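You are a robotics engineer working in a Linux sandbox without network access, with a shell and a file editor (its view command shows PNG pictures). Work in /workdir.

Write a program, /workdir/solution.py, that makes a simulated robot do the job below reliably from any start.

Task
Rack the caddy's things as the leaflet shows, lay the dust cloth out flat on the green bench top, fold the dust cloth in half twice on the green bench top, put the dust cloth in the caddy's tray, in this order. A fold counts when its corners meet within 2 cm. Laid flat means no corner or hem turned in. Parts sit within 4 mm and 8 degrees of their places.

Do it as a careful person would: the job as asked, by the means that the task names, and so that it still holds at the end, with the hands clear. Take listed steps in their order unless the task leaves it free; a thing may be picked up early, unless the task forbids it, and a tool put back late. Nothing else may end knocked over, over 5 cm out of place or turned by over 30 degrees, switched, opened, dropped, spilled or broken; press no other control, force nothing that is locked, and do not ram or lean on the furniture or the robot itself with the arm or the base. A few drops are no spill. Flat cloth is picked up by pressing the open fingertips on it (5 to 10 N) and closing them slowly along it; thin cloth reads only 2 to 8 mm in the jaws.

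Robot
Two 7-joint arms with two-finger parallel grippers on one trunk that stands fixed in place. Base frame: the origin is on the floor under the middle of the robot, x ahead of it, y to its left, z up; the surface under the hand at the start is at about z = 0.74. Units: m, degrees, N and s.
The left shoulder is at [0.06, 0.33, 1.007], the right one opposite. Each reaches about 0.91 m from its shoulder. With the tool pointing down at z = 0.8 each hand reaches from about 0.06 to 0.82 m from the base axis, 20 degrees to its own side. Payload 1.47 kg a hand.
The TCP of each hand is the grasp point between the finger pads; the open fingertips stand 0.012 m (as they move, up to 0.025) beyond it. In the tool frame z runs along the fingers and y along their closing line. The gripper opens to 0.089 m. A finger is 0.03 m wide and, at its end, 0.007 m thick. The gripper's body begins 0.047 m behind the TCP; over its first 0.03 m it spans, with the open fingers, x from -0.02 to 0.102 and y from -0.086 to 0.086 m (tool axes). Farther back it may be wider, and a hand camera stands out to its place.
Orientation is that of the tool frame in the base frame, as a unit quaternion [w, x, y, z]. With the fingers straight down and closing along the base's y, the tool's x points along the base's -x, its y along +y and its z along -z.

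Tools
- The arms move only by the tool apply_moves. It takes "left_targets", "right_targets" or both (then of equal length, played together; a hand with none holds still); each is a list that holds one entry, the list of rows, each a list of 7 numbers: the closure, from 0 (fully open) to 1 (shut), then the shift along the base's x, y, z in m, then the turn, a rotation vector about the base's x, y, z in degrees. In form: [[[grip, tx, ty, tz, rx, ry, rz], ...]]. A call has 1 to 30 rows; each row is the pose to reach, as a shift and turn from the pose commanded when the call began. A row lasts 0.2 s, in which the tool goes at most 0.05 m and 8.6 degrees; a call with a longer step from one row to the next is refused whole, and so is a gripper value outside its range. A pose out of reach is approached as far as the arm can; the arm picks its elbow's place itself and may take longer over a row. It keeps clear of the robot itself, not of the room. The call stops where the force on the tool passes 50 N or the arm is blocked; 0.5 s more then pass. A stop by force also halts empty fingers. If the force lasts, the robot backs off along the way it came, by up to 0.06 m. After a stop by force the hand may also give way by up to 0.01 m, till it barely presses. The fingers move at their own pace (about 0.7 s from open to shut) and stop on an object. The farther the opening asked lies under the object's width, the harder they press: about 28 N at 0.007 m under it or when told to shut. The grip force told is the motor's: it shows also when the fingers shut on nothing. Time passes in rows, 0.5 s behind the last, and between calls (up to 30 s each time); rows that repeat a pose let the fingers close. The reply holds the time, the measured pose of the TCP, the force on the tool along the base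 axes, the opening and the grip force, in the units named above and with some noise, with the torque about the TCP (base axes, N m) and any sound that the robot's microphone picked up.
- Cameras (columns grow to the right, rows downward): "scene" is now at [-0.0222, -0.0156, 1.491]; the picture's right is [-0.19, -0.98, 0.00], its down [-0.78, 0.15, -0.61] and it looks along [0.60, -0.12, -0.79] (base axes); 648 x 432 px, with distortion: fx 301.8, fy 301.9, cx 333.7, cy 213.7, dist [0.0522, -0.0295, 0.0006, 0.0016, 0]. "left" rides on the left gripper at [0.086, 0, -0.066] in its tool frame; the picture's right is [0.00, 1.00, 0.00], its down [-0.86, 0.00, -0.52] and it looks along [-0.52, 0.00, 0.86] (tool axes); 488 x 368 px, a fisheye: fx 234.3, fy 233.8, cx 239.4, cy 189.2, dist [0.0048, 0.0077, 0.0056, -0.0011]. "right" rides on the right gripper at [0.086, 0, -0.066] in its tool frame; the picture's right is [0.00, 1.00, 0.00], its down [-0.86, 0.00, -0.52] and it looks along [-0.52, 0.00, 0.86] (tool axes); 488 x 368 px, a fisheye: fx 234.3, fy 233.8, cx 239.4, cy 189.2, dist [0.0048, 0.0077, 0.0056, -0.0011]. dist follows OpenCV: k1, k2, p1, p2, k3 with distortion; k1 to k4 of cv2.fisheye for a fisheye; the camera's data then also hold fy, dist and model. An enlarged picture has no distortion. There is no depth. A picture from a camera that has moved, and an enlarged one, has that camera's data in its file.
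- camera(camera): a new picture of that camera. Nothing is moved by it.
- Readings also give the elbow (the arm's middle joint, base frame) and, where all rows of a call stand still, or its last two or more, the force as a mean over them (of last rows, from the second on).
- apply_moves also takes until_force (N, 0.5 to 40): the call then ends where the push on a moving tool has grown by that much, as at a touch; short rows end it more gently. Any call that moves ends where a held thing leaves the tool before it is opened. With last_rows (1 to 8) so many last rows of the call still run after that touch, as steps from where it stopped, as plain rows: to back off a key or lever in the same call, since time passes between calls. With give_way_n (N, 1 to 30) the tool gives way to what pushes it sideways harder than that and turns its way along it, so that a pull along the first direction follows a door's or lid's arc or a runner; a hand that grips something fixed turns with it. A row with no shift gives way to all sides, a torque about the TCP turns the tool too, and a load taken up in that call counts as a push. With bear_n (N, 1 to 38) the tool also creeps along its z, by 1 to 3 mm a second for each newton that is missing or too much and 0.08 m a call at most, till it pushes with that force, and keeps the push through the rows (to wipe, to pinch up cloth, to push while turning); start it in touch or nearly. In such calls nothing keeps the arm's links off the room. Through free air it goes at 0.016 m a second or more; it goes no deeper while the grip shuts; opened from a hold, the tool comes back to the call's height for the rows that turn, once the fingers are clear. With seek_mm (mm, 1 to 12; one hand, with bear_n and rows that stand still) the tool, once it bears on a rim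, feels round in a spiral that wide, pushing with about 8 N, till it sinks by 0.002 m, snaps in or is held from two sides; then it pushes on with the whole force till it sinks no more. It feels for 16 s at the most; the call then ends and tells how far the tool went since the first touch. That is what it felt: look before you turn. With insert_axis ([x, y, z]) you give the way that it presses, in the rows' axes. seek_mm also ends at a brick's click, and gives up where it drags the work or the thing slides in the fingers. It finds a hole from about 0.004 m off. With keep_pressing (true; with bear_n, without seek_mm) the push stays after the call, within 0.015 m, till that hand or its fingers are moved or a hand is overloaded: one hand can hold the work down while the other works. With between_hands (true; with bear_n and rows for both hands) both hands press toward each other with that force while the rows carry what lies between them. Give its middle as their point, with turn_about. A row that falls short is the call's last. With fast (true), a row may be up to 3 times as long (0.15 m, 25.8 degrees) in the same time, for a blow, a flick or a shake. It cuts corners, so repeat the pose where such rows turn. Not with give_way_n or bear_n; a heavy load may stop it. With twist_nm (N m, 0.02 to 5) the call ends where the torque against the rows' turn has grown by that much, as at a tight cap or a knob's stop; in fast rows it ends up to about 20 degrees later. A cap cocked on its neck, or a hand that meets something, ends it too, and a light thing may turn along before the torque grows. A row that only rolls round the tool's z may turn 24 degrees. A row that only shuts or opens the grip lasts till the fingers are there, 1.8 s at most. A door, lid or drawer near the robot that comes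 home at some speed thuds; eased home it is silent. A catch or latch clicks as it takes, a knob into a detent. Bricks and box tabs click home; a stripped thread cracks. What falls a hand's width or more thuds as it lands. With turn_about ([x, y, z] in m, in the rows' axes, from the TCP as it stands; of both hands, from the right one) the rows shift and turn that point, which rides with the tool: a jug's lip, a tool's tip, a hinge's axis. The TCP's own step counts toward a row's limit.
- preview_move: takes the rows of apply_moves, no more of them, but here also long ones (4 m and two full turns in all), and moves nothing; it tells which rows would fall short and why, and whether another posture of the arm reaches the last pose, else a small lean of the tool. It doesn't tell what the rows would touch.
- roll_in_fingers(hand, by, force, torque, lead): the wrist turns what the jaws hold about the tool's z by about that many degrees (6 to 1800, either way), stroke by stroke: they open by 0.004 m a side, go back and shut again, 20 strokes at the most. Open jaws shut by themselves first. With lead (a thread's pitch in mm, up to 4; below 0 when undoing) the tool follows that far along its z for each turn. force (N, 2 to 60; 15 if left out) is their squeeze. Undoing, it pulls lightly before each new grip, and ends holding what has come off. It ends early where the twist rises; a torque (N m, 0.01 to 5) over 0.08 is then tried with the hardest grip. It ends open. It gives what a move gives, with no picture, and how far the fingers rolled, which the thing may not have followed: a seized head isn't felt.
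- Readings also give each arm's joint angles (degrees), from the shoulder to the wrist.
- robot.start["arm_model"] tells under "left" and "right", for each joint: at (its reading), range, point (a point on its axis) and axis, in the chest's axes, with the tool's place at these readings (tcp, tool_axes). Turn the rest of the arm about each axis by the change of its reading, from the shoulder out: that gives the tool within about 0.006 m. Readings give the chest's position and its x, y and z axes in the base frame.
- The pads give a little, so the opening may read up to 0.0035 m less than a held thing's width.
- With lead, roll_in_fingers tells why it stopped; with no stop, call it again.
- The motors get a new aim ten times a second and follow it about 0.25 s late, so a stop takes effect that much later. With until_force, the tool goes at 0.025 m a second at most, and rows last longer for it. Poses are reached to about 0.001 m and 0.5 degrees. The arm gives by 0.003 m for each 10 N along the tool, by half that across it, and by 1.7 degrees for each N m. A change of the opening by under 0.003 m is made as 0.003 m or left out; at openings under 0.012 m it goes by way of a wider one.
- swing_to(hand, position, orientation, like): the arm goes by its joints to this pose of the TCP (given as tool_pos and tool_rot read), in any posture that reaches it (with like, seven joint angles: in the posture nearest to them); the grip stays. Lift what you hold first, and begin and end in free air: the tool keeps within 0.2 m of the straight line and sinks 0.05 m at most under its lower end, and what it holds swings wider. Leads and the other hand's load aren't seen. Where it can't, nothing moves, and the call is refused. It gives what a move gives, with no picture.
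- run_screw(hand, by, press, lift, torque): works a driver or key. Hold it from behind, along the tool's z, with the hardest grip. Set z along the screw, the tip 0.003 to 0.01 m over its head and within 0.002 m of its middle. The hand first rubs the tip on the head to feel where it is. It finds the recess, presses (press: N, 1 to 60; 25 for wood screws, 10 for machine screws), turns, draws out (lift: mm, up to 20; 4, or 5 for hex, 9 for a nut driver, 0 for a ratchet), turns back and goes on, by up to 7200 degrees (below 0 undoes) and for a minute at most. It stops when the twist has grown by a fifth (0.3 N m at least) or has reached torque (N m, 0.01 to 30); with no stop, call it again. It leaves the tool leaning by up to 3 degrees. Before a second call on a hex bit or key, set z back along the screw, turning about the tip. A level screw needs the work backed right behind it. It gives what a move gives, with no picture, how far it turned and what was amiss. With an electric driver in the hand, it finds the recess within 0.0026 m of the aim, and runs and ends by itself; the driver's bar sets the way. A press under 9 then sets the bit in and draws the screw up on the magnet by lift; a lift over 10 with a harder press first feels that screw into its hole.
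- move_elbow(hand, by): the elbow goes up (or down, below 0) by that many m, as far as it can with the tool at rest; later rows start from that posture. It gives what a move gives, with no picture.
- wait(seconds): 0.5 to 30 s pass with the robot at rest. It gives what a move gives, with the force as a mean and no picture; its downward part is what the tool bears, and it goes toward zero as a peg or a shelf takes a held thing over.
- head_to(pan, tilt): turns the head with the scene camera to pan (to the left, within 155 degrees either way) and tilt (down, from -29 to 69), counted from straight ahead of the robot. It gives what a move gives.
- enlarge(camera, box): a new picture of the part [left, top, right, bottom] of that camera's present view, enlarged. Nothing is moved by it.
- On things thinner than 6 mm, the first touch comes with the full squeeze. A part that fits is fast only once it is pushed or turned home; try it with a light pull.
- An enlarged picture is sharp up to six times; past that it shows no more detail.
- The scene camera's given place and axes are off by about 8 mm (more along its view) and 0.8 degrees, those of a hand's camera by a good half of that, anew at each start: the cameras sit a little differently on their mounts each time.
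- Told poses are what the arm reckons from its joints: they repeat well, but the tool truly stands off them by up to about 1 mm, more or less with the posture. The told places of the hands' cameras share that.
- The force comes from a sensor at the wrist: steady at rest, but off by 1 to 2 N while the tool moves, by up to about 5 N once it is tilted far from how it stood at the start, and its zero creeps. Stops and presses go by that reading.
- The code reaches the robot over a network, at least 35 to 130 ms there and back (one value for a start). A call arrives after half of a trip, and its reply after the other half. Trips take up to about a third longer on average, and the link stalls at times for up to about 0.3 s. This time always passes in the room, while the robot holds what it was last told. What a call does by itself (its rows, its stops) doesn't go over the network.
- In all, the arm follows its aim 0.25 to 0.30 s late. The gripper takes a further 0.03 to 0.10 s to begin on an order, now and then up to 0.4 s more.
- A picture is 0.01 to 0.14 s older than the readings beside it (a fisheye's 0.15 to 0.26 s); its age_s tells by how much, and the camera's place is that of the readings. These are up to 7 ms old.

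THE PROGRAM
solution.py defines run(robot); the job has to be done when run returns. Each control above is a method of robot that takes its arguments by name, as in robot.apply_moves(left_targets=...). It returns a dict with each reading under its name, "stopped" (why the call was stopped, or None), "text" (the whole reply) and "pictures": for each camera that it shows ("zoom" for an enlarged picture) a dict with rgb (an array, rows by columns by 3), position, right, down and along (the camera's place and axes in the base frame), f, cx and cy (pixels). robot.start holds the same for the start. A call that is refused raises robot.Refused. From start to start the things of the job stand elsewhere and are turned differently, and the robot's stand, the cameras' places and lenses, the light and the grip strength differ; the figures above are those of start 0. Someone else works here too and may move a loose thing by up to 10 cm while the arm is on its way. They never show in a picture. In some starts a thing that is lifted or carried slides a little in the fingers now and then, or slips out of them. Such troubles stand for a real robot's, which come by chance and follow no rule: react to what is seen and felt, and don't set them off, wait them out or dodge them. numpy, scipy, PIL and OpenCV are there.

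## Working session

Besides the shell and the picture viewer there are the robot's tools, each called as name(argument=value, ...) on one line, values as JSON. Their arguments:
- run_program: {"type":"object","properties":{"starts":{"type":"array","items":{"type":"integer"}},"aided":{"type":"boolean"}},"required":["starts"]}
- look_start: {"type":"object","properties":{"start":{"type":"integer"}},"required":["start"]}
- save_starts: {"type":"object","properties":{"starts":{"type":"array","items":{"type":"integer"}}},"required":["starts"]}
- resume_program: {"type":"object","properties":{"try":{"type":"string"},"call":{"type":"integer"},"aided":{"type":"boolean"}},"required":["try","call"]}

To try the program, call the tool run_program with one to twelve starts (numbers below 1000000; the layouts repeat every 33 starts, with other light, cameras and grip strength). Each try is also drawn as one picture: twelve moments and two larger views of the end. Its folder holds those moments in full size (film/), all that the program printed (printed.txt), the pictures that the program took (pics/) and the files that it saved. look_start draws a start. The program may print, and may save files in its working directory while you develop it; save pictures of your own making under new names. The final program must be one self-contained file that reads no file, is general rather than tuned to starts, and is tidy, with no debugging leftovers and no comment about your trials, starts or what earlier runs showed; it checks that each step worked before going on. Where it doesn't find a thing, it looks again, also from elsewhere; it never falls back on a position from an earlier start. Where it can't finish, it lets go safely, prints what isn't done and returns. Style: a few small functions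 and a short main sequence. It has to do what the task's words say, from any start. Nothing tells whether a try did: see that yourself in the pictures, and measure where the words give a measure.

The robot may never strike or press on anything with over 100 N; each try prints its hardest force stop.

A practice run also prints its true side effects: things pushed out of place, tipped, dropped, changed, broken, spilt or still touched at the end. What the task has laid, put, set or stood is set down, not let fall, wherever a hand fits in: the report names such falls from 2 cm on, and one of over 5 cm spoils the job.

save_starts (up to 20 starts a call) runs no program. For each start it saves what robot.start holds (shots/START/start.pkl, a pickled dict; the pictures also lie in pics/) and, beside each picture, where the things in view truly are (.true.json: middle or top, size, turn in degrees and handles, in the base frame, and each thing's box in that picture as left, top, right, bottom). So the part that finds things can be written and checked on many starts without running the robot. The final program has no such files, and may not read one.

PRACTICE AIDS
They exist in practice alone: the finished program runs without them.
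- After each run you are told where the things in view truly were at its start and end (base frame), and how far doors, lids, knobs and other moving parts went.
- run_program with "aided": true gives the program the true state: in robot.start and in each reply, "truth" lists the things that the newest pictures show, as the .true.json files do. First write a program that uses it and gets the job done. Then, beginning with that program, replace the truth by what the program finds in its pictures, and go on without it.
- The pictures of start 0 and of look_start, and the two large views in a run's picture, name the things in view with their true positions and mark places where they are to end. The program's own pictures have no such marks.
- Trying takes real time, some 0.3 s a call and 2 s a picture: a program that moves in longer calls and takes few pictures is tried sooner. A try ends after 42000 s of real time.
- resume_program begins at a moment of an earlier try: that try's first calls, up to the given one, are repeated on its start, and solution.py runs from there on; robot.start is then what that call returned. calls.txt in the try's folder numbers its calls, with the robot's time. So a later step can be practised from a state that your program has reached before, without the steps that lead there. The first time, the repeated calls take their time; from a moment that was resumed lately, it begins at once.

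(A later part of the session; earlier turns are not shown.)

View /tmp/a.png

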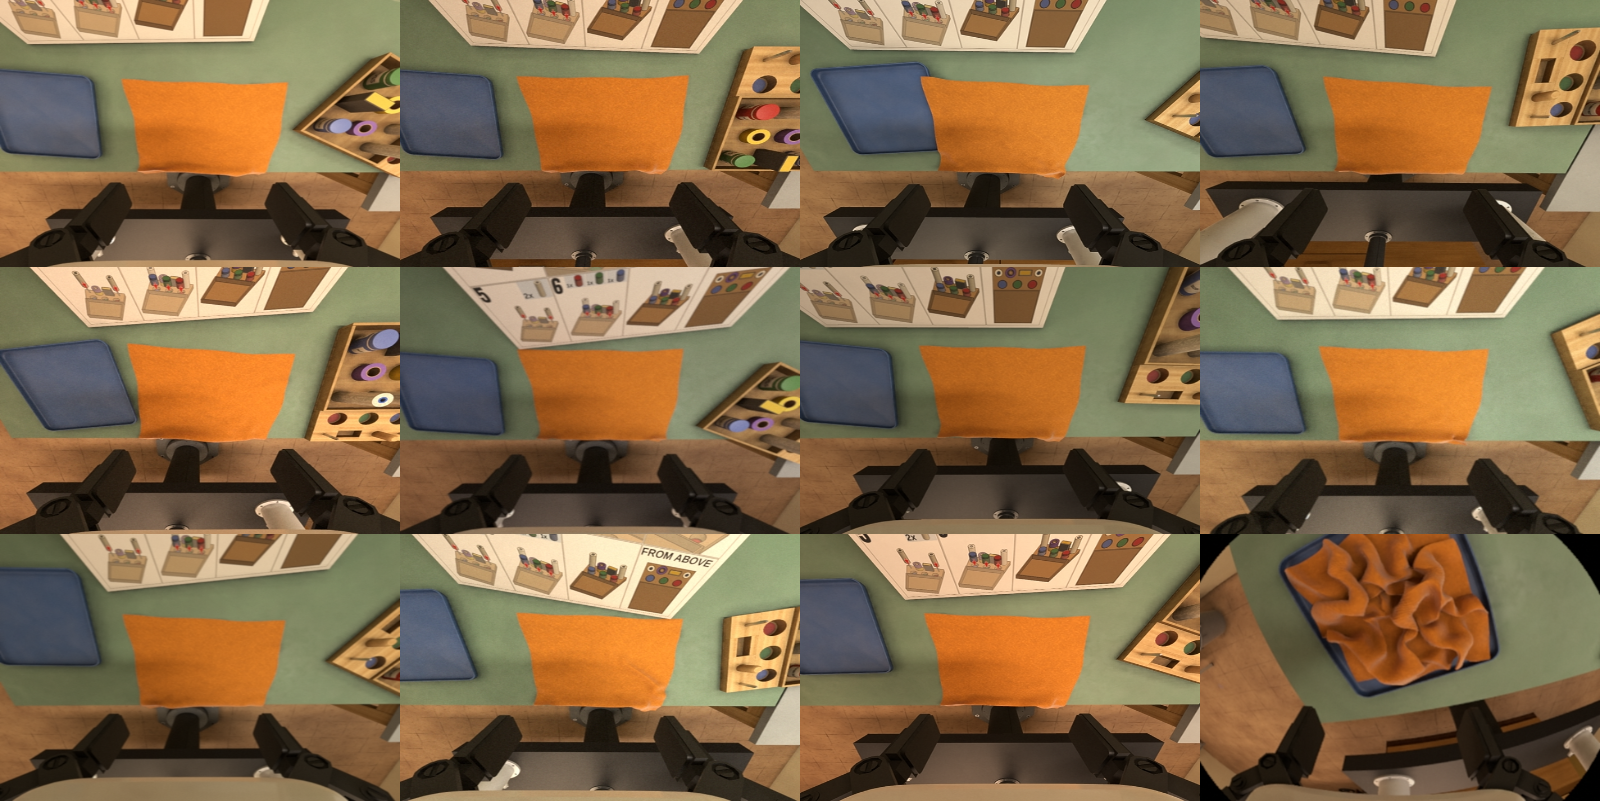

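```bash
cd /workdir; ls dev dev/src; wc -l dev/src/* dev/*.py
```

```text
dev:
build.sh
bundle.py
cam.py
cl0.py
cl1.py
cl2.py
cl3.py
cl4.py
debug.py
fake.py
kcheck.py
kin.py
lib0.py
load.py
logs.sh
m_rack.py
maps.py
rl.py
sheet.py
show.py
src
x.sh

dev/src:
a_base.py
b_vision.py
c_caddy.py
d_rack.py
   204 dev/src/a_base.py
   138 dev/src/b_vision.py
   163 dev/src/c_caddy.py
   175 dev/src/d_rack.py
    61 dev/bundle.py
    35 dev/cam.py
   120 dev/cl0.py
   125 dev/cl1.py
   160 dev/cl2.py
   194 dev/cl3.py
    98 dev/cl4.py
    33 dev/debug.py
    46 dev/fake.py
     5 dev/kcheck.py
    45 dev/kin.py
    97 dev/lib0.py
     5 dev/load.py
    14 dev/m_rack.py
    21 dev/maps.py
     8 dev/rl.py
    10 dev/sheet.py
    14 dev/show.py
  1771 total
```

```bash
cd /workdir; cat dev/src/a_base.py dev/src/b_vision.py dev/debug.py dev/build.sh dev/m_rack.py
```

```text
"""Racks the paint caddy's things, then spreads, folds and stows the dust cloth.

Lengths are in metres and angles in degrees, in the base frame unless said otherwise.
"""
import re
from dataclasses import dataclass
from typing import NamedTuple

import cv2
import numpy as np
from scipy.ndimage import map_coordinates
from scipy.spatial.transform import Rotation

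BENCH_Z = 0.74
OPEN = 0.089
TIP = 0.0245  # from the TCP to the ends of the shut fingers
CAMERA_OFFSET = 0.086  # from the fingers to the hand's camera
SIDE = {"left": 1, "right": -1}
SHOULDER = {"left": np.array([0.06, 0.33, 1.007]), "right": np.array([0.06, -0.33, 1.007])}


class Failed(Exception):
    """A step did not work."""


# ------------------------------------------------------------------ geometry

def unit(angle):
    return np.array([np.cos(np.radians(angle)), np.sin(np.radians(angle))])


def heading(vector):
    return np.degrees(np.arctan2(vector[1], vector[0]))


def wrap(angle, about=0.0, period=360.0):
    return (angle - about + period / 2) % period - period / 2 + about


def distance(a, b):
    return np.linalg.norm(np.subtract(a, b), axis=-1)


def turned(points, angle):
    return np.asarray(points) @ np.array([unit(angle), unit(angle + 90)])


def placed(points, frame):
    """Points given in a frame (x, y, yaw), in the base frame."""
    return turned(points, frame[2]) + frame[:2]


class Pose(NamedTuple):
    """A hand: its fingertips, the side its camera is on, the way its fingers lean, its opening."""
    x: float
    y: float
    z: float
    yaw: float
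    lean_x: float = 0.0
    lean_y: float = 0.0
    width: float = OPEN

    @property
    def xy(self):
        return np.array(self[:2])

    @property
    def rotation(self):
        lean = Rotation.from_rotvec([self.lean_y, -self.lean_x, 0], degrees=True)
        return lean * Rotation.from_euler("xz", [180, self.yaw], degrees=True)

    @property
    def tcp(self):
        return self[:3] - self.rotation.apply([0, 0, TIP])

    def but(self, **changes):
        return self._replace(**changes)

    def moved(self, xy=(0, 0), up=0.0):
        return self.but(x=self.x + xy[0], y=self.y + xy[1], z=self.z + up)

    def leaning(self, lean):
        return self.but(lean_x=self.lean_x + lean[0], lean_y=self.lean_y + lean[1])


def bearing(hand, xy):
    return heading(xy - SHOULDER[hand][:2])


def reaches(hand, pose):
    """Whether the wrist can stretch to this pose without winding up."""
    axis = pose.rotation.apply([0, 0, 1])
    wrist = pose.tcp - 0.247 * axis - SHOULDER[hand]
    stretch = np.hypot(wrist @ axis, np.linalg.norm(np.cross(wrist, axis)) - 0.076)
    return stretch < 0.635 and abs(wrap(pose.yaw - bearing(hand, pose.xy))) < 168


def in_reach(hand, pose, way=None, headroom=0.0):
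    """The pose, leaning outward (or along way) no more than reaching it takes."""
    way = unit(bearing(hand, pose.xy)) if way is None else way
    leans = (pose.leaning(angle * way) for angle in range(0, 60, 2))
    return next((p for p in leans if reaches(hand, p.moved(up=headroom))), pose.leaning(45 * way))


# -------------------------------------------------------------------- robot

class Rig:
    """The robot, moved by absolute poses, with what is known about its cameras."""

    def __init__(self, robot):
        self.robot = robot
        self.readings = dict(robot.start)
        self.widths = dict.fromkeys(SIDE, OPEN)
        self.mounts = {camera: np.zeros(6) for camera in ("scene", *SIDE)}
        self.gains = {}

    def call(self, tool, **arguments):
        try:
            reply = getattr(self.robot, tool)(**arguments)
        except self.robot.Refused as refusal:
            raise Failed(f"{tool} was refused: {refusal}") from None
        self.readings.update(reply)
        return reply

    def pose(self, hand):
        rotation = Rotation.from_quat(np.roll(self.readings[hand + "_tool_rot"], -1))
        fingers = rotation.apply([0, 0, 1])
        tip = self.readings[hand + "_tool_pos"] + TIP * fingers
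        lean = unit(heading(fingers)) * np.degrees(np.arctan2(np.hypot(*fingers[:2]), -fingers[2]))
        upright = Rotation.from_rotvec([-lean[1], lean[0], 0], degrees=True) * rotation
        yaw = wrap(heading(upright.apply([1, 0, 0])), bearing(hand, tip[:2]))
        return Pose(*tip, yaw, *lean, self.widths[hand])

    def gap(self, hand):
        return self.readings[hand + "_gripper_width"]

    def holds(self, hand, width):
        """Whether the jaws press on something about this wide."""
        return self.readings[hand + "_grip_force"] > 1.5 and -0.009 < self.gap(hand) - width < 0.003

    def push(self, hand):
        return self.readings[hand + "_contact_force"][2]

    def move(self, paths, step=0.044, turn=8.0, rest=0, resumes=12, **options):
        """Leads each hand through its pose or list of poses. Tells whether until_force ended it."""
        keys = np.stack([np.vstack([self.pose(hand), path]) for hand, path in paths.items()], axis=1)
        for k, hand in enumerate(paths):
            keys[:, k, 3] = [wrap(key[3], bearing(hand, key[:2])) for key in keys[:, k]]
        rows = []
        for a, b in zip(keys, keys[1:]):
            count = max(1, distance(a[:, :3], b[:, :3]).max() / step, distance(a[:, 3:6], b[:, 3:6]).max() / turn)
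            rows += list(np.linspace(a, b, int(np.ceil(count)) + 1)[1:])
        rows += [keys[-1]] * rest
        origin = keys[0]
        while rows:
            count = next((n for n, row in enumerate(rows) if n == 30 or abs(row - origin)[:, 3].max() > 160), len(rows))
            stop = self._play(list(paths), origin, rows[:count], options) or ""
            if "left the tool" in stop and resumes:  # callers check their grip once the move is over
                left = np.array(rows[int(re.search(r"row (\d+)", stop)[1]) - 1:])
                return self.move(dict(zip(paths, left.swapaxes(0, 1))), step, turn, 0, resumes - 1, **options)
            if "as much as was asked" in stop:
                return True
            if stop:
                raise Failed(stop)
            origin, rows = rows[count - 1], rows[count:]
        return False

    def _play(self, hands, origin, rows, options):
        targets = {}
        for k, hand in enumerate(hands):
            start, poses = Pose(*origin[k]), [Pose(*row[k]) for row in rows]
            targets[hand + "_targets"] = [np.array([
                [np.clip(1 - p.width / OPEN, 0, 1), *(p.tcp - start.tcp),
                 *(p.rotation * start.rotation.inv()).as_rotvec(degrees=True)] for p in poses]).tolist()]
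            self.widths[hand] = poses[-1].width
        return self.call("apply_moves", **targets, **options)["stopped"]

    def grip(self, hand, width):
        self.move({hand: self.pose(hand).but(width=width)})

    def let_go(self, hand, width, height):
        self.grip(hand, width)
        pose = self.pose(hand)
        self.move({hand: [pose.moved(up=0.03), in_reach(hand, pose.but(z=max(height, pose.z + 0.04)))]})

    def swing(self, hand, pose):
        way = bearing(hand, pose.xy)
        like = [-SIDE[hand] * way, 10, 0, 100, 0, 70, SIDE[hand] * wrap(pose.yaw - way)]
        self.call("swing_to", hand=hand, position=pose.tcp.tolist(), like=[float(a) for a in like],
                  orientation=np.roll(pose.rotation.as_quat(), 1).tolist())

    def park(self, hand):
        self.swing(hand, Pose(0.22, 0.68 * SIDE[hand], 1.06, 65 * SIDE[hand]))

    def view(self, camera, box=None):
        if box is None:
            picture = self.call("camera", camera=camera)["pictures"][camera]
        else:
            picture = self.call("enlarge", camera=camera, box=box)["pictures"]["zoom"]
        view = View(picture, self.mounts[camera])
        if camera not in self.gains:
            self.gains[camera] = BENCH_COLOUR / bench_colour(view)
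        view.rgb *= self.gains[camera]
        return view


# ------------------------------------------------------------------- vision

BENCH_COLOUR = np.array([105, 120, 85], np.float32)  # all pictures are balanced to this


class View:
    """A picture and its camera. mount is the camera's shift and turn from its told place."""

    def __init__(self, picture, mount):
        self.picture, self.mount = picture, mount
        self.rgb = picture["rgb"].astype(np.float32) + 1
        self.axes = np.array([picture["right"], picture["down"], picture["along"]])
        self.position = np.array(picture["position"])

    def pixels(self, points, mount=None):
        mount = self.mount if mount is None else mount
        local = ((points - self.position) @ self.axes.T - mount[:3]) @ Rotation.from_rotvec(mount[3:]).as_matrix()
        flat = local[..., :2] / np.maximum(local[..., 2:], 1e-3)
        radius = np.linalg.norm(flat, axis=-1, keepdims=True) + 1e-9
        model, k = self.picture.get("model"), self.picture.get("dist")
        if model == "fisheye":
            angle = np.arctan(radius)
            flat = flat * angle / radius * np.polyval([*k[::-1], 1], angle ** 2)
        elif model == "radial":
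            square, skew = np.minimum(radius ** 2, 2.5), np.array([k[3], k[2]])
            flat = flat * (np.polyval([k[4], k[1], k[0], 1], square) + 2 * (flat @ skew)[..., None]) + square * skew
        focus = [self.picture["f"], self.picture.get("fy", self.picture["f"])]
        return flat * focus + [self.picture["cx"], self.picture["cy"]]

    def plan(self, points, z):
        """The colours at these points of a level plane; black outside the picture."""
        pixels = self.pixels(np.dstack([points, np.full(points.shape[:2], z)]))
        return cv2.remap(self.rgb, pixels.astype(np.float32), None, cv2.INTER_LINEAR)


def grid(centre, half, cell):
    """Points of a level rectangle: x along the columns, y along the rows."""
    x, y = (np.arange(-h, h, cell) for h in np.broadcast_to(half, 2))
    return np.dstack(np.meshgrid(x, y)) + centre


def chroma(rgb):
    rgb = np.log(np.maximum(rgb, 1.0))
    return rgb[..., ::2] - rgb[..., 1:2]


def likeness(rgb, colour, spread):
    return np.exp(-0.5 * (distance(chroma(rgb), chroma(np.array(colour, float))) / spread) ** 2)


def bench_colour(view):
    """The commonest of the greener colours on the plane of the bench."""
    rgb = view.plan(grid((0.7, 0), (0.3, 0.55), 0.008), BENCH_Z).reshape(-1, 3)
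    rgb = rgb[rgb.min(axis=1) > 20]
    greenness = -chroma(rgb).max(axis=1)
    return np.median(rgb[greenness > np.percentile(greenness, 98) - 0.09], axis=0)


def side_edges(corners, z, count):
    """Edge samples (x, y, z, inward x, inward y) along a face that lies left of these corners."""
    samples = []
    for a, b in zip(corners, corners[1:]):
        inward = unit(heading(np.subtract(b, a)) + 90)
        samples += [(*point, z, *inward) for point in np.linspace(a, b, count + 2)[1:-1]]
    return np.array(samples)


def box_edges(centre, half, z, count, hole=False):
    corners = centre + np.multiply(half, [(-1, -1), (1, -1), (1, 1), (-1, 1), (-1, -1)])
    return side_edges(corners[::-1] if hole else corners, z, count)


def round_edges(centre, radius, z, count, hole=False):
    outward = unit(np.arange(count) * 360 / count).T
    return np.c_[centre + radius * outward, np.full(count, z), outward if hole else -outward]


def edges_at(edges, frame):
    return np.c_[placed(edges[:, :2], frame), edges[:, 2], turned(edges[:, 3:], frame[2])]


def match_edges(shade, points, edges, yaws):
    """For each point of a plan: how well a bright face with these edges fits there, and at what yaw."""
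    cell = points[0, 1, 0] - points[0, 0, 0]
    slope = np.dstack(np.gradient(cv2.GaussianBlur(shade.astype(np.float32), (0, 0), 1.0))[::-1])
    slope /= np.linalg.norm(slope, axis=2, keepdims=True) + 4
    half = int(distance(edges[:, :2], 0).max() / cell) + 2
    scores = []
    for yaw in yaws:
        samples = edges_at(edges, (0, 0, yaw))
        kernel = np.zeros((2 * half + 1, 2 * half + 1, 2), np.float32)
        np.add.at(kernel, tuple(np.round(samples[:, 1::-1].T / cell).astype(int) + half), samples[:, 3:])
        scores.append(sum(cv2.filter2D(slope[..., i], -1, kernel[..., i], borderType=cv2.BORDER_CONSTANT)
                          for i in range(2)) / len(edges))
    return np.max(scores, axis=0), np.array(yaws)[np.argmax(scores, axis=0)]


def trace_edges(view, shade, edges, mount, span):
    """Seeks the edges within span pixels: which are found, where, their normals, how many are in view."""
    points, inward = edges[:, :3], np.c_[edges[:, 3:], np.zeros(len(edges))]
    pixels = view.pixels(points, mount)
    along = view.pixels(points + 1e-3 * np.cross(inward, [0, 0, 1]), mount) - pixels
    along /= np.linalg.norm(along, axis=1, keepdims=True) + 1e-9
    across = along[:, ::-1] * [1, -1]
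    offsets = np.arange(-span, span + 0.1, 0.5)
    lines = [pixels[:, None] + offsets[:, None] * across[:, None] + s * along[:, None] for s in (-1.5, 0, 1.5)]
    values = map_coordinates(shade, np.array(lines).T[::-1], order=1, cval=-1e4).mean(axis=2).T
    slope = np.gradient(values, 0.5, axis=1)
    peak = slope.argmax(axis=1).clip(1, len(offsets) - 2)
    before, top, after = (slope[np.arange(len(peak)), peak + d] for d in (-1, 0, 1))
    side_hidden = ((view.position - points) * inward).sum(axis=1) > -0.015
    in_view = side_hidden & (values.min(axis=1) > -300)
    found = in_view & (top > 4) & (top >= before) & (top >= after)
    offset = offsets[peak] + 0.25 * (before - after) / np.minimum(before - 2 * top + after, -1e-6)
    return found, (pixels + offset[:, None] * across)[found], across[found], in_view.sum()


def fit_edges(views, shading, edges, frame, spans, mount_play=1e-6):
    """Fits a frame (x, y, yaw) and the camera's mount to the edges; adds the share of them that fit."""
    shades = [cv2.GaussianBlur(shading(view.rgb).astype(np.float32), (0, 0), 0.7) for view in views]
    guess = state = np.r_[frame, views[0].mount]
    play = np.r_[0.02, 0.02, 10, np.repeat([mount_play, 2 * mount_play], 3)]
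    for span in spans:
        traces = [trace_edges(view, shade, edges_at(edges, state), state[3:], span) for view, shade in zip(views, shades)]

        def misses(trial):
            points = edges_at(edges, trial)[:, :3]
            return np.concatenate([((view.pixels(points[found], trial[3:]) - pixels) * normals).sum(axis=1)
                                   for view, (found, pixels, normals, _) in zip(views, traces)])

        slopes = np.array([(misses(state + change) - misses(state)) / 0.01 for change in 0.01 * np.diag(play)]).T
        for tolerance in (span / 2, span / 4, span / 8, span / 8):
            miss = misses(state)
            weighted = slopes.T / (1 + (miss / tolerance) ** 2)
            state = state - play * np.linalg.solve(weighted @ slopes + np.eye(9), weighted @ miss + (state - guess) / play)
    return state[:3], state[3:], np.sum(abs(misses(state)) < 0.8) / max(sum(t[3] for t in traces), len(edges) / 3)

import os,sys
np.set_printoptions(suppress=True,precision=4,linewidth=200)
START=int('0'+''.join(c for c in os.getcwd().split('start')[-1].split('_')[0] if c.isdigit()))
def note(*a): print(*[round(float(x),4) if isinstance(x,(float,np.floating)) else x for x in a])
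def _log(s,tag='',hands=('right',)):
    r=s.readings; print(f"{tag} t={r['t']}",*[f"{h[0]}:{np.round(s.pose(h)[:3],4).tolist()} {np.round(s.pose(h)[3:6]).tolist()} F{r[h+'_contact_force']} T{r[h+'_torque']} w{r[h+'_gripper_width']} g{r[h+'_grip_force']}" for h in hands],r.get('sound',''))
def _true(s,n): return [t for t in s.readings.get('truth',[]) if t['name']==n]
def _check(s,thing,spot):
    c=[t for t in s.readings.get('truth',[]) if all(w in t['name'] for w in thing.name.split())]
    if c: t=min(c,key=lambda t:distance(t['centre'][:2],spot[:2])); print('  truth',thing.name,'off',((spot[:2]-t['centre'][:2])*1000).round(1),'top',t['foot_top_z'][1],'tip',round(s.pose('right').z,4),'tilt',t['tilt'],'yaw',t['yaw'])
Rig.log=_log; Rig.true=_true; Rig.check=_check
_call=Rig.call
def call(s,tool,**k):
    r=_call(s,tool,**k)
    if r.get('stopped') and 'as much as' not in r['stopped']: print('STOPPED',r['stopped'][:120])
    return r
Rig.call=call
def begin(robot):
    if '/runs/' in os.getcwd(): sys.stdout=open('log.txt','w',buffering=1)
    return Rig(robot)
SCORES=[]
def _items(s): return [t for t in s.readings.get('truth',[]) if any(w in t['name'] for w in('pot','tape','sleeve','sponge')) and 'goal' not in t['name']]
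def _audit(s,sv):
    print('survey t',s.readings['t'],'racked',len(sv.racked),'loose',len(sv.loose),' '.join(f"{n[:2]}{'?' if h>0.1 else ''}:{a}/{b}" for n,h,a,b in SCORES if a>0.3)); SCORES.clear()
    T=s.true("caddy's tray")
    if T:
        f=np.r_[T[0]['top'][:2],T[0]['yaw']]; print('  cerr',((sv.frame-f)[:2]*1000).round(1),round(wrap(sv.frame[2]-f[2]),1),'items',' '.join(f"{t['name'][:2]}{tuple(int(round(x)) for x in turned(t['centre'][:2]-f[:2],-f[2])*1000)}".replace(' ','')+(f"T{t['tilt']}" if t['tilt']>3 else '') for t in sorted(_items(s),key=lambda t:t['name'])))
        for th,sp in sv.loose.items():
            c=[t for t in _items(s) if all(w in t['name'] for w in th.name.split())]
            e=min([distance(t['centre'][:2],sp[:2]) for t in c],default=9)
            if e>0.006: print('  WRONG',th.name,round(e,4))
Rig.audit=_audit
#!/bin/bash
# usage: build.sh MAIN.py  (dev build)
cd /workdir; cat dev/src/[a-y]_*.py dev/debug.py "$@" > solution.py; python3 -c "import ast;ast.parse(open('solution.py').read())"
def run(robot):
    rig=begin(robot)
    try:
        rig.park('left'); rig.call('head_to',pan=0,tilt=50)
        x0=rig.true('green bench top')[0]['top'][0]-0.32; yc=min(np.mean(rig.true('dust cloth')[0]['own_corners'],0)[1]-0.345,0.0)
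        survey=survey_caddy(rig,calibrate(rig,find_caddy(rig))); home=survey.frame[:2]
        survey=slide_caddy(rig,survey,racking_spot(survey,x0)); rig.log('MOVED')
        survey=rack_things(rig,survey); rig.log('RACKED')
        for t in _items(rig): note('END',t['name'],(turned(t['centre'][:2]-survey.frame[:2],-survey.frame[2])*1000).round(1),t['foot_top_z'],t['tilt'])
        need=placed(CADDY_CORNERS,survey.frame)[:,1].max()-(yc-0.215)
        survey=slide_caddy(rig,survey,survey.frame[:2]-[0,max(need,0)]); rig.log('ASIDE')
        survey=slide_caddy(rig,survey,home); rig.log('BACK')
        rig.park('right')
    except Failed as e: print('FAILED',e); rig.log('fail'); rig.view('scene'); rig.view('right')
```

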